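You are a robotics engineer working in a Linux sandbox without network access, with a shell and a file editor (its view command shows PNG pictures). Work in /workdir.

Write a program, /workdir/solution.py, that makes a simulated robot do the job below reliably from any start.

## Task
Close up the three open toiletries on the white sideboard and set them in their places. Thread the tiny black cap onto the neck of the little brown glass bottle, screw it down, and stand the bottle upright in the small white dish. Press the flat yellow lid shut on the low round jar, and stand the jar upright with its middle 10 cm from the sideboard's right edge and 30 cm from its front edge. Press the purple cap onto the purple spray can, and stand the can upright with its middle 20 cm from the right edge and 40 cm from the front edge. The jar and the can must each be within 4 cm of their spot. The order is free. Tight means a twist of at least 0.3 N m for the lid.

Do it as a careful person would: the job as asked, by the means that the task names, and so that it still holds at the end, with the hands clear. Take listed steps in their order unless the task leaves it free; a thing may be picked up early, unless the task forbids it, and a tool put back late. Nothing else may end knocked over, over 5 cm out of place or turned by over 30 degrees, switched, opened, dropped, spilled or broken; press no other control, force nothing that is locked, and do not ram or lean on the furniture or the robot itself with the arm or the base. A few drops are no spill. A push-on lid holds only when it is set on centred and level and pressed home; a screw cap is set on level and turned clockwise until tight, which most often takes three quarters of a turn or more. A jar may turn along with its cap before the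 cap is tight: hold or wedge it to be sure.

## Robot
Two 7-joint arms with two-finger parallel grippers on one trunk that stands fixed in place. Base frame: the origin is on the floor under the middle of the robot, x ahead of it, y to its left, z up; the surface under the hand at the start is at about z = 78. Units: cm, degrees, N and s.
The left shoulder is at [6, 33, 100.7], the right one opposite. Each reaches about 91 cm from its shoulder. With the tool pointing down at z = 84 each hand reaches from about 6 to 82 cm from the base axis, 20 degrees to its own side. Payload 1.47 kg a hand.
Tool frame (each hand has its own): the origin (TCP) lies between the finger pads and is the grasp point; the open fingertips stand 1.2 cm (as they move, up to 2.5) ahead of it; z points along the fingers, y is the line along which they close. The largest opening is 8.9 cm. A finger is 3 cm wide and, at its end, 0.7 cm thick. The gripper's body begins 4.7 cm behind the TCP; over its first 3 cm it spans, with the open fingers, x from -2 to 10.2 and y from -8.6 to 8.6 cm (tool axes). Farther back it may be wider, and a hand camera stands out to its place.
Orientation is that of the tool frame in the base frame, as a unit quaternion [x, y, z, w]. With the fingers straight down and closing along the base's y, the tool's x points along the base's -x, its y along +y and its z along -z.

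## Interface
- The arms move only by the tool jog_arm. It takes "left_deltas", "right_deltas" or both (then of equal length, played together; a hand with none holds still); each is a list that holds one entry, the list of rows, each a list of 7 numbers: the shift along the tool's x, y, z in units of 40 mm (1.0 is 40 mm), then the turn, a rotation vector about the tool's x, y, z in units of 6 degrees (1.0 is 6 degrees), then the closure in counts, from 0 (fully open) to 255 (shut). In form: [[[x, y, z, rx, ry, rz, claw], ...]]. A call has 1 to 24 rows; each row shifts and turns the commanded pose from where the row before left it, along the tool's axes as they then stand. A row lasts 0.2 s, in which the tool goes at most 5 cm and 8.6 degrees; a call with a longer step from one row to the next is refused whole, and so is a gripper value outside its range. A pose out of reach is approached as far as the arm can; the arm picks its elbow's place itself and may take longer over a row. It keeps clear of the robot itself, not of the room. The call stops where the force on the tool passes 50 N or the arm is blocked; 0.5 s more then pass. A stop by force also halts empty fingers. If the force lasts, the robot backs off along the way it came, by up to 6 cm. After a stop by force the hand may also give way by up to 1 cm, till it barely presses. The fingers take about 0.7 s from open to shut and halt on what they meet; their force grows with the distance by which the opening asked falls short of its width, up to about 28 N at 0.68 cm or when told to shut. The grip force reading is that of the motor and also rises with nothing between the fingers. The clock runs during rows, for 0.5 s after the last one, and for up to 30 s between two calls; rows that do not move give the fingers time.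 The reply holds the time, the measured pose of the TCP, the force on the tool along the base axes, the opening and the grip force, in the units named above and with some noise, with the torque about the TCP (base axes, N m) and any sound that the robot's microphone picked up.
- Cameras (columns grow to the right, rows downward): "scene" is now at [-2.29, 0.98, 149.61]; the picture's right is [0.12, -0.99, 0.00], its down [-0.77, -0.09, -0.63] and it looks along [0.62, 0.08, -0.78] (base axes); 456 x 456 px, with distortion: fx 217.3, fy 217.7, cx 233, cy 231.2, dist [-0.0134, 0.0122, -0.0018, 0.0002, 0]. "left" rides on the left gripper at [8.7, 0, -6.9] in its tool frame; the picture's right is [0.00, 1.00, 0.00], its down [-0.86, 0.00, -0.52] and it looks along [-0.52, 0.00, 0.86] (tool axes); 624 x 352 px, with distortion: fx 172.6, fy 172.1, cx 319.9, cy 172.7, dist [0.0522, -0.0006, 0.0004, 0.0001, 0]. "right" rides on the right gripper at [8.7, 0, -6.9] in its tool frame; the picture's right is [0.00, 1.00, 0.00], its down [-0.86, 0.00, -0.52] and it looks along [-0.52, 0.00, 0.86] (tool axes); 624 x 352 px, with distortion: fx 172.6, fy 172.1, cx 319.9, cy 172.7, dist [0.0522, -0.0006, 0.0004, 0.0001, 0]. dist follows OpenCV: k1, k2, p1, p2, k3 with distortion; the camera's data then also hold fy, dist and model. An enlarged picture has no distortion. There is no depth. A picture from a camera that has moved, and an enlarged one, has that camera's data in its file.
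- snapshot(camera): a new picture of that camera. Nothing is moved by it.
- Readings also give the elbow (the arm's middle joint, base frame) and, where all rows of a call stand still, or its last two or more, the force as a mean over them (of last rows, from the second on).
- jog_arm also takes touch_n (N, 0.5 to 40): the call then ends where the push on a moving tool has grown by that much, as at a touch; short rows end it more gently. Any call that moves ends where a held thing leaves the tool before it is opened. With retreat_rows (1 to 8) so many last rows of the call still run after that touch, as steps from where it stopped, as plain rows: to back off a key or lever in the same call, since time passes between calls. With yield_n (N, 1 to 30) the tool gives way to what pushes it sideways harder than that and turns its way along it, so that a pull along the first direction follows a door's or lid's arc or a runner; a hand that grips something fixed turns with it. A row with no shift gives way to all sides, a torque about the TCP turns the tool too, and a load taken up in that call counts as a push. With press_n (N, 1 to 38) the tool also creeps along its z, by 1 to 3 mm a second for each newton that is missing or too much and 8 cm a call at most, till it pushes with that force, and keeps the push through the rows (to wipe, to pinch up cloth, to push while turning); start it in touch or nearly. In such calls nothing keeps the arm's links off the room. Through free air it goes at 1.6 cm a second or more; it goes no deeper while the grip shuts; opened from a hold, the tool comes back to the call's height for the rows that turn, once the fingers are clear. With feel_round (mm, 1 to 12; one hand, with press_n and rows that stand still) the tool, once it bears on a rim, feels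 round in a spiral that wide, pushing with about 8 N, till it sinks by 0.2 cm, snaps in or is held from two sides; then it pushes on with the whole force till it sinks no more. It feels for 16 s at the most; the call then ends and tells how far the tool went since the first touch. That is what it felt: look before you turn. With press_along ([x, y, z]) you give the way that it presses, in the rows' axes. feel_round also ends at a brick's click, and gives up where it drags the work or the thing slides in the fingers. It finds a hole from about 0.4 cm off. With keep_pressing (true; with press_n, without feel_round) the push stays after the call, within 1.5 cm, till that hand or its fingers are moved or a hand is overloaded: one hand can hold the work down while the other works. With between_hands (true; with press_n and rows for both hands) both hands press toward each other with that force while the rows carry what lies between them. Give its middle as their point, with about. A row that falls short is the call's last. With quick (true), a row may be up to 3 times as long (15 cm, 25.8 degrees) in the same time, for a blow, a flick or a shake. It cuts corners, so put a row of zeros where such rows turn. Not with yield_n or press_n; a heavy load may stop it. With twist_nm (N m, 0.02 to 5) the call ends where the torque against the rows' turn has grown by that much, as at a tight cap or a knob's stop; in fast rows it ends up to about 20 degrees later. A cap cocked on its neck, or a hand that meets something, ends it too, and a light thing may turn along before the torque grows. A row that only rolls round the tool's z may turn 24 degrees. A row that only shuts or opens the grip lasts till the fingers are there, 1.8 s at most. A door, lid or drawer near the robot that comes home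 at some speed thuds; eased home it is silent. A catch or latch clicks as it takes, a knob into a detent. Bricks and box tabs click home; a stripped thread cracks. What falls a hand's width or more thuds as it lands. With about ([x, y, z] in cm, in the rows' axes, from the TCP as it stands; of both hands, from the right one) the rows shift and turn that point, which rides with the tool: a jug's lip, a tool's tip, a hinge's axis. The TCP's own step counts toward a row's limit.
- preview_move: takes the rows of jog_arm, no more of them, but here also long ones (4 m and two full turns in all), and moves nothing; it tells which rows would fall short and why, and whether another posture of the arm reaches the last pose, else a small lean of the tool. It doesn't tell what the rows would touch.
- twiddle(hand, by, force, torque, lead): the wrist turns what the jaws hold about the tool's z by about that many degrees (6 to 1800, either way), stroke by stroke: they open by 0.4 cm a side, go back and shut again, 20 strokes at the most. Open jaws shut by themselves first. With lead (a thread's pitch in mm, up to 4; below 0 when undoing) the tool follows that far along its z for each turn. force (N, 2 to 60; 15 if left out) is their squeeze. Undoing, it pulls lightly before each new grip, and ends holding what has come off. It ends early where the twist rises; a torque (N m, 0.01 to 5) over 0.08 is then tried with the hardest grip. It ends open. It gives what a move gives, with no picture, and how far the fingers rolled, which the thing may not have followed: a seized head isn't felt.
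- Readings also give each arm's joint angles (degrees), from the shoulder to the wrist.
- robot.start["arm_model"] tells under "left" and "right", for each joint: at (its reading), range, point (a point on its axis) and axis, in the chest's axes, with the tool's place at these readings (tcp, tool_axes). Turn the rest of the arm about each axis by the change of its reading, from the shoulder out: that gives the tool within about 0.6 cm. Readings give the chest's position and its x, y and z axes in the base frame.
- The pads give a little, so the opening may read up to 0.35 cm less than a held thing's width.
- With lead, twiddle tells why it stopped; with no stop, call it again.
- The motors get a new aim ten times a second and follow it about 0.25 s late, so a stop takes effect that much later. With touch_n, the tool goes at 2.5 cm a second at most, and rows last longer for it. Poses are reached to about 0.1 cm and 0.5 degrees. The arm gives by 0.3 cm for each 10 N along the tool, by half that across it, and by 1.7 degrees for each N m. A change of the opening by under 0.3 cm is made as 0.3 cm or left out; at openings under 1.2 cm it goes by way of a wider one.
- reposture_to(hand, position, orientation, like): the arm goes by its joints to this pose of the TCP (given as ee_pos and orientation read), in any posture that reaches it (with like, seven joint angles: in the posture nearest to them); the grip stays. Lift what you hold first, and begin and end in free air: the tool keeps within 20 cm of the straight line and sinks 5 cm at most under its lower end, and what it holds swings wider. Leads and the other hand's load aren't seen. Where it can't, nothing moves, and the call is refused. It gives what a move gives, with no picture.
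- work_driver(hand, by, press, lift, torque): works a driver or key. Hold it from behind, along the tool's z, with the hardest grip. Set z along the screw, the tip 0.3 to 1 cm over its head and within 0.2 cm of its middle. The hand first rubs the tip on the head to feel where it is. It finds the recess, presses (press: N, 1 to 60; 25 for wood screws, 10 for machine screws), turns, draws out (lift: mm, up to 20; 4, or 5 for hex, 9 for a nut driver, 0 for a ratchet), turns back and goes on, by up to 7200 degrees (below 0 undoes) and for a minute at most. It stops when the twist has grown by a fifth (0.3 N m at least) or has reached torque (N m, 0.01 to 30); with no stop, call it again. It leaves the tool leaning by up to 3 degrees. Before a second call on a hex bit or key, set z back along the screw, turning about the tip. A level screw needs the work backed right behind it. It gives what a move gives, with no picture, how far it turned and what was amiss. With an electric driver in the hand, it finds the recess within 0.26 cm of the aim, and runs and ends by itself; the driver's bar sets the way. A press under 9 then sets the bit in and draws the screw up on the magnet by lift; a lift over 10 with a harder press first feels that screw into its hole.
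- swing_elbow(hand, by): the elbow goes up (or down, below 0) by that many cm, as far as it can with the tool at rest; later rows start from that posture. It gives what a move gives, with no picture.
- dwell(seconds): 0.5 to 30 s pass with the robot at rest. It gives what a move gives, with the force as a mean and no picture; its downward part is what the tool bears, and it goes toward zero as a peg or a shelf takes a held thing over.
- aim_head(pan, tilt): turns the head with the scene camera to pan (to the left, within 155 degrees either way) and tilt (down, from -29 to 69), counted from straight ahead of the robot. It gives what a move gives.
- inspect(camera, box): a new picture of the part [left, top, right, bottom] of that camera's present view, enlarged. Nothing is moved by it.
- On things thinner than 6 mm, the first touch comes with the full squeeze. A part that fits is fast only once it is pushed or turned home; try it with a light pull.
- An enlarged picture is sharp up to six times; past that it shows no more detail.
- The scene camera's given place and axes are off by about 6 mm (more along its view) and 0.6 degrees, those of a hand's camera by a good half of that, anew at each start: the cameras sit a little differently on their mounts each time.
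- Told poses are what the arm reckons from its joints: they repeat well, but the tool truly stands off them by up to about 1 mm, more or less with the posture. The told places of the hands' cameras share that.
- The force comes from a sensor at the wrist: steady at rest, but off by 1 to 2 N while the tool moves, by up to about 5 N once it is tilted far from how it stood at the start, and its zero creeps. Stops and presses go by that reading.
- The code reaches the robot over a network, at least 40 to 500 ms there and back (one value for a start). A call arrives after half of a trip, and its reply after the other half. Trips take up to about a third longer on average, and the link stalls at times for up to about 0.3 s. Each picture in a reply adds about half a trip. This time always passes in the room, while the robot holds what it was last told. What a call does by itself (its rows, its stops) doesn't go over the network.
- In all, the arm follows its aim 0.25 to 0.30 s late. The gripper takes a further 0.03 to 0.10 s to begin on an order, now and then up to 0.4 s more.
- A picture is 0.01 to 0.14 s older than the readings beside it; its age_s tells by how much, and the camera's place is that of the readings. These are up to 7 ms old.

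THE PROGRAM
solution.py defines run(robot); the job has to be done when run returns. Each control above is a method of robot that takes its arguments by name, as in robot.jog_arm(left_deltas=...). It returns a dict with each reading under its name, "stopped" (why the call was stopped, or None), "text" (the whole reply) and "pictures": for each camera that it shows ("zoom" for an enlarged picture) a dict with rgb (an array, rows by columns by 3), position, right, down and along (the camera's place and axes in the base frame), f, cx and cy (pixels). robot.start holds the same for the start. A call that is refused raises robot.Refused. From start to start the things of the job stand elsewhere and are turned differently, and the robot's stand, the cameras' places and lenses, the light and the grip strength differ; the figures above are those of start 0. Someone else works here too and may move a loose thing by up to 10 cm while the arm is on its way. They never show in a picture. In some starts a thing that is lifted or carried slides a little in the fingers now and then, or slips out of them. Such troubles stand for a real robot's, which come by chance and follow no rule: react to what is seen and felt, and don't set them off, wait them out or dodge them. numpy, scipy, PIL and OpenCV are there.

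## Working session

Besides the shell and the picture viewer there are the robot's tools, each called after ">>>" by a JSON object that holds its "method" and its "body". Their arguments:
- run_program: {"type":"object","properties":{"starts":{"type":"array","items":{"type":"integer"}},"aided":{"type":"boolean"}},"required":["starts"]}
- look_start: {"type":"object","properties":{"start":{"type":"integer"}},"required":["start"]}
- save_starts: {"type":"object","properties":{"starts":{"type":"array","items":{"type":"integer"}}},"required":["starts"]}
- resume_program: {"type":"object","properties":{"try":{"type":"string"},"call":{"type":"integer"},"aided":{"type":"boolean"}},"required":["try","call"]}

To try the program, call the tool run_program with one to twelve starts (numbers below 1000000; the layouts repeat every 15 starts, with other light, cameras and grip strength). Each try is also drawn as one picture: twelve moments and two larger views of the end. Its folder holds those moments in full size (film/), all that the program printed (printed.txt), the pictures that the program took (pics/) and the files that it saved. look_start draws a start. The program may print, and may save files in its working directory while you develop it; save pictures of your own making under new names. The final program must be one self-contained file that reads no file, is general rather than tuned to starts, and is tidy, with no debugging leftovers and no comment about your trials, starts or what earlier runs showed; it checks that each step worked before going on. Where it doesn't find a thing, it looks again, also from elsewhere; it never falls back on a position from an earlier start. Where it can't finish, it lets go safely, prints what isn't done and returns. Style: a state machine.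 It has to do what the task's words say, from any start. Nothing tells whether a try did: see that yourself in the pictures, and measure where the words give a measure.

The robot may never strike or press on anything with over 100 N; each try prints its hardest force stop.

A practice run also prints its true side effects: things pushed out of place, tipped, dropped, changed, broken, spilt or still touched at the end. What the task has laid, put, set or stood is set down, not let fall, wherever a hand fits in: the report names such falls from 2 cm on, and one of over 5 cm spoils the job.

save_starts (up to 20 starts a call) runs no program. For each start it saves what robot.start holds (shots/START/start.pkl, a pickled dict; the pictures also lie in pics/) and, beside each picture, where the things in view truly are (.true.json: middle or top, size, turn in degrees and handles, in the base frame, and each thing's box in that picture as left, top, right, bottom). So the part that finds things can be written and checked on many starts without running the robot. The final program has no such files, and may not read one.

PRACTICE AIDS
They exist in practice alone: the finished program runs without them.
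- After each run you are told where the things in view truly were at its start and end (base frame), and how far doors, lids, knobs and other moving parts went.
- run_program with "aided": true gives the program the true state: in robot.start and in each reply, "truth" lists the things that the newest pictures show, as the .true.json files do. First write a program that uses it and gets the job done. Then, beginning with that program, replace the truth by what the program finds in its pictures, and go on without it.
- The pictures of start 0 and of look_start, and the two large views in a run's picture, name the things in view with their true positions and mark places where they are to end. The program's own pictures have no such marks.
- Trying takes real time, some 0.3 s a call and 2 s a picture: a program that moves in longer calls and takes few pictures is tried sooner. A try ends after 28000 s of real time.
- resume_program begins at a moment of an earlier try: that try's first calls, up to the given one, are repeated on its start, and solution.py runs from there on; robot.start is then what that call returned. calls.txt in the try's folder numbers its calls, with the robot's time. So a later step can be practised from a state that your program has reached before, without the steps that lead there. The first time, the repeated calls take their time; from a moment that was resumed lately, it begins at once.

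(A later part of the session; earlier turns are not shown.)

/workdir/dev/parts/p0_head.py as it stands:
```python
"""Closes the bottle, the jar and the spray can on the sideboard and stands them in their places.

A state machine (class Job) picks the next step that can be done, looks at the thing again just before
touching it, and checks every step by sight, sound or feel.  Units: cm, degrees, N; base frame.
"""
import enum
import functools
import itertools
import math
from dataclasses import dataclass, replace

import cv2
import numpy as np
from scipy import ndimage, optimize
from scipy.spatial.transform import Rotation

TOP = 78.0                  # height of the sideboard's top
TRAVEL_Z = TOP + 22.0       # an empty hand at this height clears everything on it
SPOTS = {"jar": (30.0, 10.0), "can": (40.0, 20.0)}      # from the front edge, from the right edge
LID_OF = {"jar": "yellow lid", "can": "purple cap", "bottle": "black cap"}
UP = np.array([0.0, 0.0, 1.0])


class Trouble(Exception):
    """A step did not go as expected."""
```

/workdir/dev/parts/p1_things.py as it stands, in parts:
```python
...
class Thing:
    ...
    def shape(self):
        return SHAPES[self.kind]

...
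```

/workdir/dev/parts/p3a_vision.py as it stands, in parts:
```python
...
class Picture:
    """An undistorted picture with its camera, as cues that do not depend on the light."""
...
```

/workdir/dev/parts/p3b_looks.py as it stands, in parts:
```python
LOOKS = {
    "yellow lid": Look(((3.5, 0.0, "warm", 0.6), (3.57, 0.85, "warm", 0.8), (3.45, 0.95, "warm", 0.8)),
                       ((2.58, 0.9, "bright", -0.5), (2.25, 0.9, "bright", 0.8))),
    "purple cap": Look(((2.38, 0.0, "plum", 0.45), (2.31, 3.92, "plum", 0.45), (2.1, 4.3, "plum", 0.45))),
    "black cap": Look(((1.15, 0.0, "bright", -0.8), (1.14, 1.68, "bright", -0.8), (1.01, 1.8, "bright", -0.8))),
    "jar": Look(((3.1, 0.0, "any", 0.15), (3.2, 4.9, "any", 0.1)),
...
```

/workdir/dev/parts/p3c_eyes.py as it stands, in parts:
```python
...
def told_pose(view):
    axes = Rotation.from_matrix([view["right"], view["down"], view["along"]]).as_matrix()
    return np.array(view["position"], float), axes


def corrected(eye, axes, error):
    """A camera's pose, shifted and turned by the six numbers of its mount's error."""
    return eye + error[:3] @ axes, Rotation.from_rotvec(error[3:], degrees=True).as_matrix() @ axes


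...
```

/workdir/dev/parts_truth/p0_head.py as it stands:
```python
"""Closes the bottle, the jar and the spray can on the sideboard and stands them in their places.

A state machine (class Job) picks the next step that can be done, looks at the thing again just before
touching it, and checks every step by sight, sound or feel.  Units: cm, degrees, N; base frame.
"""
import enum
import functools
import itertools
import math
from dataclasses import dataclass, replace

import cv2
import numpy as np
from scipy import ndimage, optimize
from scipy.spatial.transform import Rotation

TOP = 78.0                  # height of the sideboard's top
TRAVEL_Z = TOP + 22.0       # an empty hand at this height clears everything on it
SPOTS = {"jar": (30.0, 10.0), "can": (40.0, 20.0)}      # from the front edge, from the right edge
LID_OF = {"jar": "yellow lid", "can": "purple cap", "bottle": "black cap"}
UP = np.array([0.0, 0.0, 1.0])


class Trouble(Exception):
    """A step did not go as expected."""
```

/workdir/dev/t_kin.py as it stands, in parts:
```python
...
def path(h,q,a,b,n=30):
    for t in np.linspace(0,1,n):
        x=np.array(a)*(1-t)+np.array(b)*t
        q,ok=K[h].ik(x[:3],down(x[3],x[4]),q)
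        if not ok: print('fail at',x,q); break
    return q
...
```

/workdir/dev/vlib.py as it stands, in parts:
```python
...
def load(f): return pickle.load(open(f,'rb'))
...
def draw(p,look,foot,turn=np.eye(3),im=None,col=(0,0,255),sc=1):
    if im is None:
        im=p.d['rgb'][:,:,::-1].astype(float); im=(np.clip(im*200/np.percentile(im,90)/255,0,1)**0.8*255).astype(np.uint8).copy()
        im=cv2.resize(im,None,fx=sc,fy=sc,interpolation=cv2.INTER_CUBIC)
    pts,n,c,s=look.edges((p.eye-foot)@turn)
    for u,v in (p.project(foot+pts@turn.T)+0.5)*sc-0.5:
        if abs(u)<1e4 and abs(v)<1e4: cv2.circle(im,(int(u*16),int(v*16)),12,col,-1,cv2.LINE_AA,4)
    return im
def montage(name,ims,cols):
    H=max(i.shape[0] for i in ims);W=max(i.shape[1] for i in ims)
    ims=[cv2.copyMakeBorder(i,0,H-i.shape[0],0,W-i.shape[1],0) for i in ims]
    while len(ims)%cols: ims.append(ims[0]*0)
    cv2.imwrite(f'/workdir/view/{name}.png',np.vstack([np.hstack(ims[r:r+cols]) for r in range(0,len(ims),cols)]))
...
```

```bash
cd /workdir; cat dev/parts/p4_plan.py
```

```text
# -------------------------------------------------------------------------------------------- planning

HOLD_YAW, HOLD_TILT, HOLD_HEIGHT, HOLD_AHEAD = 90.0, -80.0, 4.5, 1.2    # the hand that steadies the bottle
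HOLD_POSTURE = [15.0, 25.0, 0.0, 120.0, 95.0, 80.0, -150.0]             # its joints, with the elbow high
SCREW_YAW, SCREW_STROKE = -268.0, 56.0      # the screwing hand keeps its flat side to that hand's camera


def gap_to(points, cylinders, enough=3.0):
    """The least distance from the points to upright cylinders (rows of x, y, radius, top), up to enough."""
    low, high = points.min(0) - enough, points.max(0) + enough
    x, y, radius, top = cylinders.T
    near = (x + radius > low[0]) & (x - radius < high[0]) & (y + radius > low[1]) & (y - radius < high[1])
    x, y, radius, top = cylinders[near & (top > low[2])].T
    points = points[points[:, 2] < top.max(initial=0.0) + enough]
    aside = np.hypot(points[:, :1] - x, points[:, 1:2] - y) - radius
    return float(np.maximum(aside, points[:, 2:] - top).min(initial=enough))


def opening_for(thing):
    return min(FULL_OPENING, thing.shape.width + 2.4)


def grip_pose(arm, thing, xy, foot, spin, tilt):
    """The tool pose that has the thing between the middles of the pads."""
    tip = tip_reach(thing.shape.width)
    pose = arm.pose_at([*xy, foot + thing.shape.grip + 1.5], spin, tilt)
    return pose.moved(-(tip - 1.5) * pose.axes[:, 2])


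def holding_pose(xy):
    pose = Pose(np.array([*xy, TOP + HOLD_HEIGHT]), HOLD_YAW, HOLD_TILT)
    return pose.moved(-HOLD_AHEAD * pose.axes[:, 2] * [1, 1, 0])


@dataclass
class Step:
    """A thing is taken up and set down, or put on its container; or a lid that is on is made fast."""
    thing: Thing
    arm: Arm
    take: Pose
    put: Pose
    target: np.ndarray          # where the thing's foot is to go
    onto: Thing = None          # the container that is to be closed; the thing itself if its lid is on


class Planner:
    """Chooses hands, grips, spots and routes that keep clear of everything else."""

    LEAST_GAP, GOOD_GAP = 0.8, 2.5
    TILTS = (0.0, -15.0, -25.0, -35.0, -45.0, -55.0, -62.0)

    def __init__(self, arms, things, board, clutter):
        self.arms, self.things, self.board, self.clutter = arms, things, board, clutter
        self.dish = things["dish"]
        self.containers = [things[name] for name in ("can", "jar", "bottle")]
        for thing in things.values():
            in_dish = not (thing.lost or self.dish.lost) and 0 < np.linalg.norm(thing.xy - self.dish.xy) < 3.0
            thing.foot = TOP + DISH_FLOOR * in_dish
        for container in self.containers:
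            place = self.place_of(container)
            container.placed = (container.fast and not container.lost and place is not None and
                                np.linalg.norm(container.xy - place[:2]) < (2.8 if container.name in SPOTS else 1.8))

    def cylinders(self, *but):
        rows = [[*t.xy, t.shape.radius, t.foot + t.shape.height] for t in separate(self.things)
                if not t.lost and t not in but]
        return np.vstack([np.reshape(rows, (-1, 4)), self.clutter])

    def hand_gap(self, arm, pose, opening, cylinders):
        """The room round the hand and the forearm at this pose."""
        hand = pose.pos + np.vstack([HAND_BODY, *finger_points(opening)]) @ pose.axes.T
        to_wall = self.board.depth - self.board.local(hand[:, :2])[:, 0].max()
        wrist = arm.wrist(pose)
        forearm = wrist + np.linspace(0, 0.6, 12)[:, None] * (arm.shoulder - wrist)
        return min(gap_to(hand, cylinders), gap_to(forearm, cylinders, 9.0) - 6.0, to_wall)

    def room_at(self, xy, thing, *but):
        radius = thing.shape.radius
        return gap_to(np.array([[*xy, TOP]]), self.cylinders(thing, *but), radius + 5.0) - radius

    def best_grip(self, arm, thing, xy, foot, tilt, *but):
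        """(merit, pose) of the best way to have the thing in the fingers at this point, or None."""
        cylinders = self.cylinders(thing, *but)
        found = []
        for spin in np.arange(45.0, 316.0, 15.0):
            pose = grip_pose(arm, thing, xy, foot, spin, tilt)
            if arm.reaches(pose) and arm.reaches(pose.at_height(TRAVEL_Z)):
                gap = self.hand_gap(arm, pose, opening_for(thing), cylinders)
                strain = max(arm.stretch(pose), arm.stretch(pose.at_height(TRAVEL_Z)), 60.0) - 60.0
                if gap >= self.LEAST_GAP:
                    found.append((min(gap, self.GOOD_GAP) - abs(spin - 180) / 200 - strain / 4, pose))
        return max(found, key=lambda f: f[0], default=None)

    def transfer(self, thing, target, *but, onto=None, arms=None):
        """The best step that takes the thing to the target, or None."""
        found = []
        for arm in arms or self.arms:
            for tilt in (0.0,) if onto else self.TILTS:
                put = self.best_grip(arm, thing, target[:2], target[2], tilt, *but)
                take = put and self.best_grip(arm, thing, thing.xy, thing.foot, tilt)
                if take:
                    found.append((take[0] + put[0] + tilt / 30 - arm.stretch(put[1]) / 100,
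                                  Step(thing, arm, take[1], put[1], np.array(target), onto)))
        return max(found, key=lambda f: f[0], default=(0, None))[1]

    def close(self, container):
        """The step that puts the lid on, or makes it fast where it is on already; or None."""
        lid = self.things[LID_OF[container.name]]
        seat = container.base + SEAT[container.name] * UP
        if lid.lost and not container.closed:
            return None
        if container.name != "bottle":
            if container.closed:
                return self.transfer(container, container.base, onto=container)
            return self.transfer(lid, seat, container, onto=container)
        if not self.can_screw_at(container.xy):
            return None
        right = self.arms[1]
        put = replace(grip_pose(right, lid, container.xy, seat[2], 0.0, 0.0), yaw=SCREW_YAW)
        if container.closed:
            return Step(container, right, put, put, container.base, container)
        step = self.transfer(lid, seat, container, onto=container, arms=[right])
        return step and replace(step, put=put)

    def can_screw_at(self, xy):
        """Whether both hands have room at a bottle standing here."""
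        bottle, cap = self.things["bottle"], self.things["black cap"]
        from_front = self.board.local(xy)[0]
        if not (42.0 <= xy[0] <= 58.0 and -10.0 <= xy[1] <= 10.0 and from_front > 6.0):
            return False
        left, right = self.arms
        others = self.cylinders(bottle, cap)
        hold = holding_pose(xy)
        forearm = hold.pos + box_points((-14.0, 4.0), (18.0, 34.0), (5.0, 8.0))
        screws = [Pose(np.array([*xy, TOP + 9.0]), SCREW_YAW + s * SCREW_STROKE) for s in (-0.5, 0.0, 0.5)]
        return min(gap_to(forearm, others), self.hand_gap(left, hold, opening_for(bottle), others),
                   *(self.hand_gap(right, pose, 3.5, others) for pose in screws)) > 1.5

    def place_of(self, container):
        if container.name in SPOTS:
            return np.array([*self.board.spot(*SPOTS[container.name]), TOP])
        return None if self.dish.lost else self.dish.base + DISH_FLOOR * UP

    def place(self, container):
        """The step that stands the container in its place, or None."""
        target = self.place_of(container)
        if container.name not in SPOTS:
            free = target is not None and self.room_at(target[:2], container, self.dish) > 1.0
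            return self.transfer(container, target) if free else None
        for shift in ((0, 0), (-1.5, 0), (0, -1.5), (0, 1.5), (1.5, 0)):
            if self.room_at(target[:2] + shift, container) > 1.0:
                step = self.transfer(container, target + [*shift, 0])
                if step and not self.blocks_others(container, step.target[:2]):
                    return step
        return None

    def blocks_others(self, container, xy):
        """Whether the container, standing here, would leave the hands no room at another one's place."""
        home, container.xy = container.xy, xy
        loose = [t for t in self.things.values() if t not in (container, self.dish) and not t.placed]

        def can_be_placed(other):
            target, closed = self.place_of(other), replace(other, closed=True)
            return target is None or any(self.best_grip(arm, closed, target[:2], target[2], tilt, *loose)
                                         for tilt in self.TILTS for arm in self.arms)

        blocked = not all(can_be_placed(other) for other in self.containers if other in loose)
        container.xy = home
        return blocked

    def free_spots(self, thing):
        """Where the thing could stand for a while, the near and roomy spots first."""
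        places = [self.board.spot(*spot) for name, spot in SPOTS.items() if name != thing.name]
        spots = [self.board.spot(a, b) for a in np.arange(9.0, 40.0, 3.0) for b in np.arange(12.0, 64.0, 3.0)]
        spots = [xy for xy in spots
                 if self.room_at(xy, thing) > 1.5 and min(np.linalg.norm(xy - place) for place in places) > 12.0]
        return sorted(spots, key=lambda xy: np.linalg.norm(xy - thing.xy) - 6 * self.room_at(xy, thing))

    def shift(self, thing, useful):
        """A step that takes the thing to a free spot for which useful() then holds, or None."""
        home = thing.xy
        for xy in self.free_spots(thing) if self.transfer(thing, thing.base) else []:
            thing.xy = xy
            good = np.linalg.norm(xy - home) > 2.0 and useful()
            thing.xy = home
            step = good and self.transfer(thing, [*xy, TOP])
            if step:
                return step
        return None

    def put_down(self, arm):
        """The step that frees a hand of what it holds."""
        for xy in self.free_spots(arm.held):
            put = self.best_grip(arm, arm.held, xy, TOP, arm.pose.tilt)
            if put:
                return Step(arm.held, arm, arm.pose, put[1], np.array([*xy, TOP]))
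        raise Trouble(f"there is no room to put the {arm.held.name} down")

    def advance(self, container):
        return self.place(container) if container.fast else self.close(container)

    def next_step(self, pending):
        """The next thing to do for one of these containers, else a move that makes room for it, else None."""
        for container in pending:
            step = self.advance(container)
            if step:
                return step
        loose = [t for t in separate(self.things) if not (t.lost or t.placed or t is self.dish)
                 and t.closed == t.fast]
        for container in pending:
            own = (container.name, LID_OF[container.name])
            for thing in sorted(loose, key=lambda t: (t.name not in own, t.name not in LID_OF)):
                step = self.shift(thing, lambda: self.advance(container))
                if step:
                    return step
        return None

    def lowest_view(self, thing):
        """The least height at which an open hand can turn all round above the thing."""
        cylinders = self.cylinders()
        for z in TOP + np.array([7.0, 10.0, 14.0]):
            poses = [(arm, arm.within_reach(arm.pose_at([*thing.xy, z], spin)))
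                     for arm in self.arms for spin in range(60, 301, 20)]
            if all(self.hand_gap(arm, pose, FULL_OPENING, cylinders) > 1.0 for arm, pose in poses):
                return z
        return TRAVEL_Z

    def route(self, arm, goal):
        """Three legs (up, across, onto the goal) that carry the held thing as low as there is room for."""
        thing, start = arm.held, arm.pose
        cylinders = self.cylinders(thing)
        spread = cylinders + [0, 0, thing.shape.radius + 0.7, 0.0 if thing.name in LID_OF.values() else 2.5]
        below = (start.axes @ arm.held_at)[2]
        back = (start.pos - goal.pos) * [1, 1, 0]
        distance = max(np.linalg.norm(back), 1e-6)
        across = np.cross(back, UP) / distance
        margin = min(4.0, *(self.board.local((p.pos + p.axes @ arm.held_at)[:2]).min() - 0.5 for p in (start, goal)))

        def clear(a, b):
            count = 2 + int(max(np.linalg.norm(b.pos - a.pos) / 2, abs(b.yaw - a.yaw) / 10))
            for share in np.linspace(0, 1, count):
                pose = a.toward(b, share)
                foot = pose.pos + pose.axes @ arm.held_at
                if (self.board.local(foot[:2]).min() < margin or not arm.reaches(pose)
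                        or gap_to(foot[None], spread) < 0.3
                        or self.hand_gap(arm, pose, thing.shape.width, cylinders) < self.LEAST_GAP):
                    return False
            return True

        for height in (3.0, 6.5, 9.5, 18.0):
            z = max(max(TOP + height, thing.foot + 2.5) - below, start.pos[2])
            lifted, over = start.at_height(z), goal.at_height(max(z, goal.pos[2]))
            for short in (0.0, 3.0, 6.0, 9.0, 12.0):
                near = goal.at_height(z).moved(back * min(short / distance, 1.0))
                risen = near.at_height(over.pos[2])
                if not (clear(near, risen) and clear(risen, over)):
                    continue
                for aside in (0, 5, -5, 10, -10, 16, -16):
                    middle = lifted.toward(near, 0.5).moved(across * aside)
                    for via in (middle, replace(middle, yaw=lifted.yaw), replace(middle, yaw=near.yaw)):
                        if clear(lifted, via) and clear(via, near):
                            return [lifted], [via, near], [risen, over, goal]
        raise Trouble(f"there is no clear way for the {thing.name}")
```

```bash
cd /workdir; cat dev/parts/p5_job.py
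```

```text
# ------------------------------------------------------------------------------------------------- job

class State(enum.Enum):
    SURVEY = enum.auto()
    LOOK_AROUND = enum.auto()
    CALIBRATE = enum.auto()
    CHOOSE = enum.auto()
    APPROACH = enum.auto()
    TAKE = enum.auto()
    CARRY = enum.auto()
    SET_DOWN = enum.auto()
    SET_LID_ON = enum.auto()
    PRESS_LID = enum.auto()
    PRESS_TOP = enum.auto()
    STEADY_BOTTLE = enum.auto()
    SCREW_CAP = enum.auto()
    UNSCREW_CAP = enum.auto()
    LEAVE_BOTTLE = enum.auto()
    RECOVER = enum.auto()
    FINISH = enum.auto()


class Job:
    """The state machine.  Each state is the method of its name and returns the next state."""

    MOST_TROUBLES, MOST_STEPS, MOST_TRIES = 25, 45, 5
    TIGHT = 0.42                # N m
    LEAST_TURN = 150.0          # a cap that is stiff sooner sits cocked on its neck
    WAITING = {"jar": (-5.5, 2.0), "can": (-4.0, 1.5), "bottle": (10.0, -4.0)}  # of a lid: aside, over the rim

    def __init__(self, robot):
        self.link = Link(robot)
        self.left, self.right = self.arms = [Arm(self.link, "left"), Arm(self.link, "right")]
        self.things = {name: Thing(name) for name in SEARCH_ORDER}
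        self.eyes = Eyes(self.link, self.arms, self.things)
        self.planner = self.step = None
        self.calibrated = self.stuck = False
        self.troubles = self.steps = 0
        self.tries = dict.fromkeys(LID_OF, 0)       # at closing each container
        self.not_found = set()
        self.turned = 0.0                           # how far the black cap is down its thread

    def run(self):
        state = State.SURVEY
        while state:
            try:
                state = getattr(self, state.name.lower())()
            except Trouble as trouble:
                print(f"{state.name}: {trouble}")
                self.troubles += 1
                state = State.RECOVER if self.troubles < self.MOST_TROUBLES else State.FINISH

    def missing(self):
        return [thing for thing in self.eyes.standing() if thing.lost and thing not in self.not_found]

    def clear_for(self, arm):
        (self.left if arm is self.right else self.right).park()

    def plan(self):
        self.planner = Planner(self.arms, self.things, self.eyes.board, self.eyes.clutter())

    def survey(self):
        for arm in (self.right, self.left):
            arm.park()
        self.eyes.survey()
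        self.not_found = {thing for thing in self.not_found if thing.lost}
        if self.missing() and not any(arm.held for arm in self.arms):
            return State.LOOK_AROUND
        return State.CHOOSE if self.calibrated else State.CALIBRATE

    def look_around(self):
        """Looks from above for what the head's camera does not find."""
        lookouts = [thing.xy for thing in self.missing() if thing.xy is not None]
        lookouts += [self.eyes.board.spot(a, b) for b in (14, 36, 58) for a in (14, 34, 52)]
        for xy in lookouts:
            if self.missing():
                arm = self.left if xy[1] > 0 else self.right
                self.clear_for(arm)
                arm.open_to(FULL_OPENING)
                arm.travel(arm.within_reach(arm.pose_at([*xy, TRAVEL_Z + 4.0], 180.0)))
                self.eyes.look_out(arm, xy, self.missing())
        self.not_found.update(self.missing())
        return State.CHOOSE if self.calibrated else State.CALIBRATE

    def calibrate(self):
        """Each hand looks at the yellow lid from six sides, which shows how the cameras sit on their mounts."""
        lid = self.things["yellow lid"]
        if lid.lost:
            return State.FINISH
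        self.plan()
        low = self.planner.lowest_view(lid)
        for arm in self.arms:
            self.clear_for(arm)
            arm.travel(arm.within_reach(arm.pose_at([*lid.xy, TRAVEL_Z], 60.0)))
            sightings, xy = [self.eyes.locate_lid(arm, 4.0)], lid.xy
            for z, spin in ((TRAVEL_Z, 180.0), (TRAVEL_Z, 300.0), (low, 300.0), (low, 180.0), (low, 60.0)):
                arm.move(arm.within_reach(arm.pose_at([*xy, z], spin)))
                sightings.append(self.eyes.locate_lid(arm, 1.6))
            self.eyes.calibrate_hand(arm, sightings)
        self.right.park()
        self.eyes.calibrate_head()
        for thing in self.things.values():
            thing.lost = True
        self.calibrated = True
        return State.SURVEY

    def choose(self):
        self.plan()
        for arm in self.arms:
            if arm.held:
                self.step = self.planner.put_down(arm)
                return State.CARRY
        pending = [c for c in self.planner.containers
                   if not (c.placed or c.lost) and (c.fast or self.tries[c.name] < self.MOST_TRIES)]
        self.steps += 1
        if not pending or self.steps > self.MOST_STEPS:
            return State.FINISH
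        self.step = step = self.planner.next_step(pending)
        was_stuck, self.stuck = self.stuck, step is None
        if self.stuck:
            return State.FINISH if was_stuck else State.SURVEY
        self.clear_for(step.arm)
        return State.STEADY_BOTTLE if step.onto is step.thing and step.thing.name == "bottle" else State.APPROACH

    def approach(self):
        """Goes over the thing, and looks at it from high up and from close by."""
        step, arm, thing = self.step, self.step.arm, self.step.thing
        planned = thing.xy
        arm.open_to(opening_for(thing))
        arm.travel(step.take.at_height(TRAVEL_Z))
        self.eyes.sight(arm, thing, 3.0)
        if np.linalg.norm(thing.xy - planned) > 1.5:
            return State.SURVEY
        arm.move(step.take.moved([*(thing.xy - planned), thing.shape.height - thing.shape.grip + 3.0]))
        self.eyes.sight(arm, thing, 0.9)
        step.take = step.take.moved([*(thing.xy - planned), 0.0])
        arm.settle(step.take.at_height(arm.pose.pos[2]))
        return State.PRESS_TOP if step.onto is thing else State.TAKE

    def take(self):
        step, arm, thing = self.step, self.step.arm, self.step.thing
        if arm.move(step.take, step=0.5, touch_n=5):
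            raise Trouble(f"the hand met something on its way down to the {thing.name}")
        arm.grip(thing)
        return State.CARRY

    def carry(self):
        """Carries the thing low to its goal, a lid to beside its container, and watches it in the fingers."""
        step, arm, thing = self.step, self.step.arm, self.step.thing
        if step.onto:
            aside, over = self.WAITING[step.onto.name]
            goal = arm.pose_for(step.onto.base + (step.onto.shape.height + over) * UP, step.put)
            goal = goal.moved(aside * goal.axes[:, 0])
        else:
            goal = arm.pose_for(step.target + (3.0 if step.target[2] == TOP else 5.0) * UP, step.put)
        for leg, pace in zip(self.planner.route(arm, goal), (1.0, 2.0, 2.0)):
            if all(np.linalg.norm(pose.pos - arm.pose.pos) < 0.1 and abs(pose.yaw - arm.pose.yaw) < 1 for pose in leg):
                continue
            arm.move(*leg, step=pace, turn=6.0)
            slide = self.eyes.watch_held(arm)
            below = arm.held_foot()[:2]
            if slide > 1.2 and self.planner.room_at(below, thing) > 0.5:
                print(f"The {thing.name} slid in the fingers; it is set down to be taken anew.")
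                self.step = Step(thing, arm, arm.pose, replace(arm.pose, tilt=step.put.tilt), np.array([*below, TOP]))
                return State.SET_DOWN
            if slide:
                return State.CARRY
        if not step.onto:
            return State.SET_DOWN
        return State.STEADY_BOTTLE if step.onto.name == "bottle" else State.SET_LID_ON

    def set_down(self):
        step, arm, thing = self.step, self.step.arm, self.step.thing
        if step.target[2] > TOP:
            self.eyes.sight(arm, self.things["dish"], 2.0)
            step.target = self.planner.place_of(thing)
        put = arm.pose_for(step.target, step.put)
        arm.move(put.at_height(arm.pose.pos[2]), step=1.0)
        if not arm.move(put.moved(-2.0 * UP), step=0.25, touch_n=3):
            raise Trouble(f"the {thing.name} met nothing to stand on")
        thing.xy, thing.foot = step.target[:2], step.target[2]
        arm.open_to(opening_for(thing))
        arm.move(arm.pose.at_height(max(arm.pose.pos[2], put.pos[2] + thing.shape.height - thing.shape.grip + 3.0)))
        self.eyes.sight(arm, thing, 0.9)
        return State.SURVEY

    def set_lid_on(self):
        """Looks where the container's mouth is, and lowers the lid onto it till it touches."""
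        step, arm, container = self.step, self.step.arm, self.step.onto
        if container.name == "bottle":
            view = arm.pose_for(container.base + (container.shape.height + 3.5) * UP, step.put)
            arm.move(arm.pose.at_height(view.pos[2]), view, step=2.0)
            self.eyes.sight(arm, container, 0.9, "neck")
        else:
            self.eyes.sight(arm, container, 2.0)
            self.eyes.sight(arm, container, 0.6)
        self.tries[container.name] += 1
        self.link.heard = ""
        step.put = home = arm.pose_for(container.base + SEAT[container.name] * UP, step.put)
        arm.move(home.at_height(arm.pose.pos[2]), step=2.0)
        arm.settle(home.moved((container.shape.height - SEAT[container.name] + 0.8) * UP))
        if not arm.move(home.moved(-0.8 * UP), step=0.15, touch_n=3):
            raise Trouble(f"the {step.thing.name} did not meet the {container.name}")
        if container.name != "bottle":
            return State.PRESS_LID
        if self.lid_height() > 0.8:
            arm.feel_round(8)
        if self.lid_height() > 0.8:
            raise Trouble("the black cap does not go over the neck")
        arm.move(home.at_height(arm.pose.pos[2]))
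        arm.held, container.closed, self.turned = None, True, 0.0
        return State.SCREW_CAP

    def lid_height(self):
        """How far the hand is above where it would be with the lid home."""
        return self.step.arm.measured()[0][2] - self.step.put.pos[2]

    def snapped(self):
        return "snap" in self.link.heard

    def press_lid(self):
        step, arm, container = self.step, self.step.arm, self.step.onto
        for force in (15, 19):
            if not self.snapped():
                arm.move(arm.pose.moved(-1.4 * UP), step=0.06, touch_n=force)
        if not self.snapped() and self.lid_height() > 0.3:
            arm.feel_round(18)
        if not self.snapped() and self.lid_height() > 0.3:
            raise Trouble(f"the {step.thing.name} does not go down")
        container.closed, container.fast = True, self.snapped()
        arm.open_to(opening_for(step.thing))
        arm.move(step.put.moved((step.thing.shape.height + 3.0) * UP), step=2.0)
        self.eyes.sight(arm, container, 0.9)
        return State.SURVEY

    def press_top(self):
        """Presses a lid that is on, but was not heard to snap, with the shut fingertips."""
        step, arm, container = self.step, self.step.arm, self.step.thing
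        self.tries[container.name] += 1
        self.link.heard = ""
        step.put = Pose(container.base + (container.shape.height + tip_reach(0.0)) * UP, step.take.yaw)
        arm.set_claw(SHUT)
        arm.settle(step.put.moved(1.5 * UP))
        pressed = arm.move(step.put.moved(-1.8 * UP), step=0.08, touch_n=28)
        container.fast = self.snapped() or pressed and abs(self.lid_height()) < 0.25
        arm.rise(4.0)
        if not container.fast:
            raise Trouble(f"the lid of the {container.name} does not go home")
        return State.SURVEY

    def steady_bottle(self):
        """The left hand takes the bottle from the side, so that it cannot turn along with its cap."""
        bottle, left = self.step.onto, self.left
        planned = bottle.xy
        left.open_to(opening_for(bottle))
        left.reposture(holding_pose(planned + [0.0, 10.0]).at_height(TRAVEL_Z + 10.0), HOLD_POSTURE)
        left.move(holding_pose(planned).at_height(TRAVEL_Z))
        left.raise_elbow()
        self.eyes.sight(left, bottle, 3.0)
        if np.linalg.norm(bottle.xy - planned) > 1.5:
            raise Trouble("the bottle has been moved")
        left.move(holding_pose(bottle.xy).moved(8.0 * UP))
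        self.eyes.sight(left, bottle, 0.9)
        left.settle(holding_pose(bottle.xy).moved(8.0 * UP))
        if left.move(holding_pose(bottle.xy), step=0.5, touch_n=6):
            raise Trouble("the left hand met something on its way down to the bottle")
        left.grip(bottle)
        if not bottle.closed:
            return State.SET_LID_ON
        self.tries["bottle"] += 1
        self.step.put = home = replace(self.step.put, pos=np.array([*bottle.xy, self.step.put.pos[2]]))
        self.right.open_to(SHAPES["black cap"].width + 1.5)
        self.right.travel(home.moved(6.0 * UP + 10.0 * home.axes[:, 0]))
        self.right.settle(home.moved(6.0 * UP))
        if self.right.move(home.moved(0.2 * UP), step=0.5, touch_n=5):
            raise Trouble("the right hand met something on its way down to the black cap")
        return State.SCREW_CAP

    def stroke(self, way):
        """Turns the cap as far as there is room, down its thread (way 1) or up (-1).  True if it got stiff."""
        arm, home = self.right, self.step.put
        if arm.claw != SHUT:
            arm.move(replace(home, yaw=SCREW_YAW + way * SCREW_STROKE / 2).moved(0.2 * UP))
            arm.set_claw(SHUT)
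            if abs(arm.read("opening") - SHAPES["black cap"].width) > 0.35:
                raise Trouble("the black cap is not between the fingers")
        before = arm.pose
        end = replace(home, yaw=SCREW_YAW - way * SCREW_STROKE / 2).at_height(before.pos[2] - 0.16 * way)
        arm.move(before.moved(-0.1 * way * UP))
        stiff = arm.move(end, turn=4.0, twist_nm=self.TIGHT if way > 0 else 2 * self.TIGHT)
        self.turned += before.yaw - arm.pose.yaw
        return stiff or abs(arm.read("ft_torque")[2]) > 0.8 * self.TIGHT

    def screw_cap(self):
        for _ in range(12):
            if self.stroke(1):
                if self.turned < self.LEAST_TURN and self.tries["bottle"] < 3:
                    return State.UNSCREW_CAP
                self.step.onto.fast = True
                return State.LEAVE_BOTTLE
            self.right.open_to(SHAPES["black cap"].width + 1.0)
        return State.UNSCREW_CAP

    def unscrew_cap(self):
        """Takes off a cap that is cocked or does not bite, so that it can be set on anew."""
        arm, bottle, cap = self.right, self.step.onto, self.things["black cap"]
        for _ in range(math.ceil(min(self.turned, 360.0) / SCREW_STROKE) + 2):
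            arm.open_to(cap.shape.width + 1.0)
            self.stroke(-1)
        if arm.move(replace(arm.pose, yaw=SCREW_YAW).moved(3.0 * UP), step=0.25, touch_n=4):
            raise Trouble("the black cap neither gets tight nor comes off")
        arm.held, arm.held_at = cap, np.array([0.0, 0.0, tip_reach(cap.shape.width) + cap.shape.grip])
        bottle.closed, cap.lost = False, False
        raise Trouble("the black cap did not run down its thread and was taken off again")

    def leave_bottle(self):
        """The right hand draws away first, then the left one lets go."""
        left, right = self.arms
        if right.pose.pos[1] > -25.0:
            if not right.held:
                right.open_to(SHAPES["black cap"].width + 1.5)
            right.move(replace(right.pose, yaw=SCREW_YAW).moved(6.0 * UP), step=2.0)
            right.move(right.pose.moved(12.0 * right.pose.axes[:, 0]))
            right.park()
        left.open_to(opening_for(self.things["bottle"]))
        left.rise(8.0)
        return State.SURVEY

    def recover(self):
        """Lets go of all but what hangs in the air; that is put down after the next survey."""
        at_bottle = self.left.pose.tilt < HOLD_TILT + 10.0
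        for arm in (self.right,) if at_bottle else self.arms:
            if arm.held:
                arm.set_claw(SHUT)
                arm.check_hold()
            in_air = arm.held and arm.held_foot()[2] > arm.held.foot + 0.4
            if not in_air and arm.claw == SHUT and arm.read("opening") > 0.5:
                if arm.held:
                    arm.held.xy = arm.held_foot()[:2]
                arm.open_to(min(arm.read("opening") + 2.0, FULL_OPENING))
        return State.LEAVE_BOTTLE if at_bottle and self.left.pose.pos[2] < TRAVEL_Z - 5.0 else State.SURVEY

    def finish(self):
        for arm in (self.right, self.left):
            try:
                if arm.held and arm.held_foot()[2] > arm.held.foot + 0.4:
                    back = arm.pose_for(arm.held.base, arm.pose)
                    arm.travel(back.moved(6.0 * UP))
                    arm.move(back.moved(-2.0 * UP), step=0.25, touch_n=3)
                if arm.claw == SHUT:
                    arm.open_to(min(arm.read("opening") + 2.0, FULL_OPENING))
                arm.park()
            except Trouble as trouble:
                print(f"FINISH: {trouble}")
        for name, lid in LID_OF.items():
            container = self.things[name]
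            if not container.fast:
                print(f"Not done: the {lid} is not fast on the {name}.")
            if not container.placed:
                print(f"Not done: the {name} is not in its place.")
        if all(self.things[name].placed for name in LID_OF):
            print("All three are closed and stand in their places.")
        return None


def run(robot):
    Job(robot).run()
```

```bash
cd /workdir; cat dev/parts/p6_debug.py dev/parts/p7_debug.py dev/build.sh dev/vlib.py; grep '@' runs/017_start13/log.txt | head -40
```

```text
_call = Link.call
_log = open("log.txt", "w")
_count = [0]
def _logged(self, control, **arguments):
    _count[0] += 1
    short = {k: (f"{len(v[0])} rows sum {np.round(np.sum(v[0], 0)[:6] * [4, 4, 4, 6, 6, 6], 2).tolist()} claw {v[0][-1][6]}" if k.endswith("deltas") else v) for k, v in arguments.items()}
    _log.write(f"#{_count[0]} {control} {short}\n"); _log.flush()
    reply = _call(self, control, **arguments)
    if control not in ("inspect", "snapshot"):
        side = "left" if "left_deltas" in arguments or arguments.get("hand") == "left" else "right"
        keep = {k.replace(side + "_", ""): v for k, v in reply.items() if k in ("time_s", "stopped", "heard") or k in [side + "_" + n for n in ("ee_pos", "wrist_force", "ft_torque", "opening", "grip_force", "joint angles", "mean force")]}
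        _log.write(f"    {keep}\n")
        extra = [l for l in reply["text"].split("\n") if not l.startswith(("left_", "right_", "time_s", "chest", "head", "truth"))]
        if extra: _log.write(f"    {' | '.join(extra)[:500]}\n")
        _log.flush()
    return reply
Link.call = _logged
def note(*a):
    _log.write("@ " + " ".join(str(x) for x in a) + "\n"); _log.flush()


import pickle
_T = {}
def _truth(rep):
    for t in rep.get('truth', []):
        if 'size' not in t: continue
        n = t['name']
        if n == 'lid':
            s = sorted(t['size']); n = 'yellow lid' if s[-1] > 6.5 else 'purple cap' if s[-1] > 4 else 'black cap'
        else: n = n.split()[-1]
        _T[n] = t
_call2 = Link.call
_last = [None]
def _keep(self, control, **arguments):
    reply = _call2(self, control, **arguments); _truth(reply)
    if control == 'inspect':
        d = dict(reply['pictures']['zoom']); d['cam'] = arguments['camera']; d['truth'] = dict(_T); d['read'] = {k: v for k, v in self.reading.items() if k not in ('pictures', 'truth', 'arm_model', 'text')}
        _last[0] = d
    return reply
Link.call = _keep
_fit = [None]
_refine = Picture.refine
def _ref(self, *a, **k):
    r = _refine(self, *a, **k); _fit[0] = r if _fit[0] is None or r[0] > _fit[0][0] else _fit[0]; return r
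Picture.refine = _ref
def _wrap(name, tell):
    inner = getattr(Eyes, name)
    def outer(self, *a, **k):
        _fit[0] = None; out = None
        try:
            out = inner(self, *a, **k); return out
        finally:
            tag = tell(self, out, *a)
            if tag and _last[0] is not None:
                cam = self.head if _last[0]['cam'] == 'scene' else [c for r, c in self.hands.items() if r.side == _last[0]['cam']][0]
                _last[0].update(error=cam.error.copy(), white=cam.white, things={n: dict(vars(t)) for n, t in self.things.items()}, held={r.side: (r.held.name, r.held_at) for r in self.hands if r.held})
                pickle.dump(_last[0], open(f"{_count[0]:03d}_{tag}.pkl".replace(' ', ''), 'wb'))
    setattr(Eyes, name, outer)
def _err(t): return (t.xy - _T[t.name]['centre'][:2]).round(2) if t.name in _T and t.xy is not None else ''
def _sight(self, out, arm, thing, reach, part=None):
    note('sight', arm.side, part or thing.kind, reach, 'fit %.2f' % _fit[0][0], _fit[0][1][:2].round(2), 'LOST' if thing.lost else '', _err(thing)); return f'sight{reach}_{part or thing.kind}'
def _search(self, out, picture, thing, middles, arm=None):
    note('search', arm.side if arm else 'head', thing.kind, len(middles), 'fit %.2f' % _fit[0][0], _fit[0][1][:2].round(2), 'LOST' if thing.lost else '', _err(thing))
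def _watch(self, out, arm):
    note('watch', arm.held.kind, out); return f'watch_{arm.held.kind}'
_wrap('sight', _sight); _wrap('search', _search); _wrap('watch_held', _watch)
_wrap('survey', lambda self, out: 'scene'); _wrap('look_out', lambda self, out, *a: 'lookout')
_wrap('calibrate_hand', lambda self, out, arm, s: note('mount', arm.side, self.hands[arm].error.round(2)))
def _state(name):
    inner = getattr(Job, name)
    def outer(self):
        s = self.step
        note('STATE', name, self.link.reading['time_s'], (s.thing.kind, s.arm.side, s.take.tilt, s.target.round(1).tolist(), 'h %.2f' % self.lid_height(), 'turned %.0f' % self.turned) if s and name not in ('survey', 'choose') else '')
        try: return inner(self)
        except Trouble as t:
            note('TROUBLE', t); raise
    setattr(Job, name, outer)
for _s in State: _state(_s.name.lower())
#!/bin/bash
cd /workdir/dev/parts
CORE="p0_head.py p1_things.py p2_arm.py p3a_vision.py p3b_looks.py p3c_eyes.py p4_plan.py p5_job.py"
case $1 in
 debug) cat $CORE p6_debug.py p7_debug.py $2 > /workdir/solution.py;;
 final) cat $CORE > /workdir/solution.py;;
esac
python -m py_compile /workdir/solution.py && wc -l /workdir/solution.py
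import glob,pickle,os,sys,time
P='/workdir/dev/parts/'
exec(''.join(open(P+n).read() for n in ('p0_head.py','p1_things.py','p2_arm.py','p3a_vision.py','p3b_looks.py','p3c_eyes.py')))
def runs(pat='01[3-9]*'): return [r for r in sorted(glob.glob('/workdir/runs/'+pat)) if glob.glob(r+'/*calright*')]
def load(f): return pickle.load(open(f,'rb'))
_w={}
def white_of(rgb):
    px=rgb.reshape(-1,3)[::7].astype(float); l=px.mean(1)
    lo,hi=np.percentile(l,[50,90]); return np.median(px[(l>=lo)&(l<=hi)],0)
def white(run,cam):
    if (run,cam) not in _w:
        f=sorted(glob.glob(run+('/*scene.pkl' if cam=='scene' else f'/*cal{cam}*')))[0]
        _w[run,cam]=white_of(load(f)['rgb'])
    return _w[run,cam]
def corrected_d(d,m):
    A=np.array([d['right'],d['down'],d['along']],float); U,_,V=np.linalg.svd(A); A=U@V
    return np.array(d['position'],float)+m[:3]@A, Rotation.from_rotvec(np.radians(m[3:6])).as_matrix()@A
def pic(f,m=np.zeros(6)):
    d=load(f); eye,A=corrected_d(d,m)
    p=Picture(d['rgb'],eye,A,d['f'],np.array([d['cx'],d['cy']]),white(os.path.dirname(f),d['cam'])); p.d=d
    return p
HT={'yellow lid':0.95,'purple cap':4.3,'black cap':1.8,'jar':4.9,'can':15.4,'bottle':8.0,'dish':2.4}
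def true_foot(d,name):
    t=d['truth'][name]; c=np.array(t['centre'],float); c[2]=t['foot_top_z'][0]; return c
def draw(p,look,foot,turn=np.eye(3),im=None,col=(0,0,255),sc=1):
    if im is None:
        im=p.d['rgb'][:,:,::-1].astype(float); im=(np.clip(im*200/np.percentile(im,90)/255,0,1)**0.8*255).astype(np.uint8).copy()
        im=cv2.resize(im,None,fx=sc,fy=sc,interpolation=cv2.INTER_CUBIC)
    pts,n,c,s=look.edges((p.eye-foot)@turn)
    for u,v in (p.project(foot+pts@turn.T)+0.5)*sc-0.5:
        if abs(u)<1e4 and abs(v)<1e4: cv2.circle(im,(int(u*16),int(v*16)),12,col,-1,cv2.LINE_AA,4)
    return im
def montage(name,ims,cols):
    H=max(i.shape[0] for i in ims);W=max(i.shape[1] for i in ims)
    ims=[cv2.copyMakeBorder(i,0,H-i.shape[0],0,W-i.shape[1],0) for i in ims]
    while len(ims)%cols: ims.append(ims[0]*0)
    cv2.imwrite(f'/workdir/view/{name}.png',np.vstack([np.hstack(ims[r:r+cols]) for r in range(0,len(ims),cols)]))
def crop(im,p,look,foot,size=380,pad=0.12,sc=1):
    uv=p.project(foot+look.edges(p.eye-foot)[0])*sc; c=(uv.min(0)+uv.max(0))/2; h=(uv.max(0)-uv.min(0)).max()*(0.5+pad)
    s=size/(2*h); return cv2.warpAffine(im,np.array([[s,0,size/2-s*c[0]],[0,s,size/2-s*c[1]]]),(size,size),flags=cv2.INTER_AREA)
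class FakeCam:
    def __init__(s): s.error=np.zeros(6); s.f=None
    def shoot(s,pts): s.p=pic(s.f,s.error); return s.p
class FakeArm:
    held=None
    def __init__(s,side): s.side=side; s.opening=8.87
    def set(s,d):
        eye,A=told_pose(d)
        loc=np.array([[0,1,0],[-0.8572,0,-0.515],[-0.515,0,0.8572]]); R=A.T@loc
        s.R=R; s.p=eye-R@[8.7,0,-6.9]
    def measured(s): return s.p,s.R
    def read(s,n): return s.opening
    def held_foot(s): return s.p+s.R@s.held_at
ORDER=("yellow lid","purple cap","can","bottle","jar","dish","black cap")
def fake_eyes():
    e=Eyes.__new__(Eyes); e.things={n:Thing(n) for n in ORDER}; e.arms={s:FakeArm(s) for s in ('left','right')}
    e.hands={a:FakeCam() for a in e.arms.values()}; e.head=FakeCam(); return e
FakeArm.solids=lambda s:[s.p+g@s.R.T for g in (*finger_points(round(s.opening+0.4,1)),box_points((-2.4, 2.4), (-5.4, 5.4), (-8.0, -4.8)))]
@ STATE survey 1.2 
@ search head yellow lid 35 fit 0.70 [ 41.65 -15.41]  [ 0.65 -0.41]
@ search head purple cap 35 fit 0.64 [41.8  14.44]  [ 0.8  -0.56]
@ search head can 35 fit 0.53 [63.32 20.92]  [ 0.82 -0.68]
@ search head bottle 35 fit 0.55 [59.67 -3.31]  [ 0.67 -0.61]
@ search head jar 35 fit 0.63 [ 56.72 -13.81]  [ 0.72 -0.51]
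@ search head dish 35 fit 0.57 [75.15  8.07]  [ 0.45 -0.83]
@ search head black cap 35 fit 0.78 [42.72 -0.51]  [ 0.72 -0.51]
@ STATE calibrate 15.8 
@ sight left yellow lid 4.0 fit 0.56 [ 41.27 -14.84]  [0.27 0.16]
@ sight left yellow lid 1.6 fit 0.31 [ 40.82 -14.75] LOST [0.27 0.16]
@ TROUBLE the yellow lid is not where it was expected
@ STATE recover 39.4 
@ STATE survey 39.4 
@ search head purple cap 1 fit 0.65 [41.8  14.44]  [ 0.8  -0.56]
@ search head can 1 fit 0.53 [63.4  20.92]  [ 0.82 -0.68]
@ search head bottle 1 fit 0.56 [59.67 -3.31]  [ 0.67 -0.61]
@ search head jar 1 fit 0.65 [ 56.87 -13.81]  [ 0.72 -0.51]
@ search head dish 1 fit 0.56 [75.15  8.07]  [ 0.45 -0.83]
@ search head black cap 1 fit 0.78 [42.72 -0.51]  [ 0.72 -0.51]
@ search head yellow lid 35 fit 0.71 [ 41.65 -15.41]  [ 0.65 -0.41]
@ STATE calibrate 44.0 
@ sight left yellow lid 4.0 fit 0.55 [ 41.23 -14.83]  [0.23 0.17]
@ sight left yellow lid 1.6 fit 0.31 [ 40.82 -14.73] LOST [0.23 0.17]
@ TROUBLE the yellow lid is not where it was expected
@ STATE recover 59.0 
@ STATE survey 59.0 
@ search head purple cap 1 fit 0.65 [41.8  14.44]  [ 0.8  -0.56]
@ search head can 1 fit 0.53 [63.4  20.99]  [ 0.82 -0.68]
@ search head bottle 1 fit 0.55 [59.67 -3.31]  [ 0.67 -0.61]
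@ search head jar 1 fit 0.64 [ 56.8  -13.81]  [ 0.72 -0.51]
@ search head dish 1 fit 0.56 [75.15  8.14]  [ 0.45 -0.83]
@ search head black cap 1 fit 0.78 [42.72 -0.51]  [ 0.72 -0.51]
@ search head yellow lid 35 fit 0.71 [ 41.65 -15.41]  [ 0.65 -0.41]
@ STATE calibrate 65.6 
@ sight left yellow lid 4.0 fit 0.57 [ 41.27 -14.86]  [0.27 0.14]
@ sight left yellow lid 1.6 fit 0.31 [ 40.8  -14.73] LOST [0.27 0.14]
@ TROUBLE the yellow lid is not where it was expected
@ STATE recover 80.9 
@ STATE survey 80.9 
```

```bash
cd /workdir; cat > dev/t_pk.py <<'EOF'
import sys; sys.path.insert(0,'/workdir/dev')
from vlib import *
def npic(f):
    d=load(f); p=Picture(d['rgb'],*corrected(*told_pose(d),d['error']),d['f'],np.array([d['cx'],d['cy']]),d['white']); p.d=d; return p
if __name__=='__main__':
    ims=[]
    for f in sys.argv[3:]:
        p=npic(f); d=p.d
        kind=os.path.basename(f)[:-4].split('_')[-1]
        kind=[k for k in LOOKS if k.replace(' ','')==kind]
        im=d['rgb'][:,:,::-1].copy()
        if kind:
            kind=kind[0]; n='bottle' if kind=='neck' else kind.replace('closed ','')
            t=d['things'][n]; foot=np.array([*t['xy'],t['foot']])
            im=draw(p,LOOKS[kind],foot)
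        print(f,d['rgb'].shape,round(d['f']),d['white'],d.get('age_s'))
        s=400/max(im.shape[:2]); im=cv2.resize(im,None,fx=s,fy=s,interpolation=cv2.INTER_AREA)
        cv2.putText(im,os.path.basename(f)[:-4],(2,12),0,0.45,(255,0,0),1)
        ims.append(im)
    montage(sys.argv[1],ims,int(sys.argv[2]))
EOF
python dev/t_pk.py a 4 runs/017_start0/0[12]*sight*.pkl runs/017_start0/031*.pkl $(ls runs/017_start13/*sight*.pkl | head -2)
```

```text
runs/017_start0/010_sight4.0_yellowlid.pkl (350, 624, 3) 424 [108. 111. 105.] 0.115
runs/017_start0/012_sight1.6_yellowlid.pkl (350, 624, 3) 720 [108. 111. 105.] 0.12
runs/017_start0/014_sight1.6_yellowlid.pkl (350, 624, 3) 705 [108. 111. 105.] 0.138
runs/017_start0/016_sight1.6_yellowlid.pkl (350, 624, 3) 444 [108. 111. 105.] 0.132
runs/017_start0/018_sight1.6_yellowlid.pkl (350, 624, 3) 464 [108. 111. 105.] 0.117
runs/017_start0/020_sight1.6_yellowlid.pkl (350, 624, 3) 457 [108. 111. 105.] 0.118
runs/017_start0/025_sight4.0_yellowlid.pkl (350, 624, 3) 421 [115. 119. 111.] 0.115
runs/017_start0/027_sight1.6_yellowlid.pkl (350, 624, 3) 728 [115. 119. 111.] 0.116
runs/017_start0/029_sight1.6_yellowlid.pkl (350, 624, 3) 720 [115. 119. 111.] 0.131
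runs/017_start0/031_sight1.6_yellowlid.pkl (350, 624, 3) 426 [115. 119. 111.] 0.108
runs/017_start13/010_sight4.0_yellowlid.pkl (350, 624, 3) 426 [104. 109. 107.] 0.033
runs/017_start13/012_sight1.6_yellowlid.pkl (350, 624, 3) 737 [104. 109. 107.] 0.049
```

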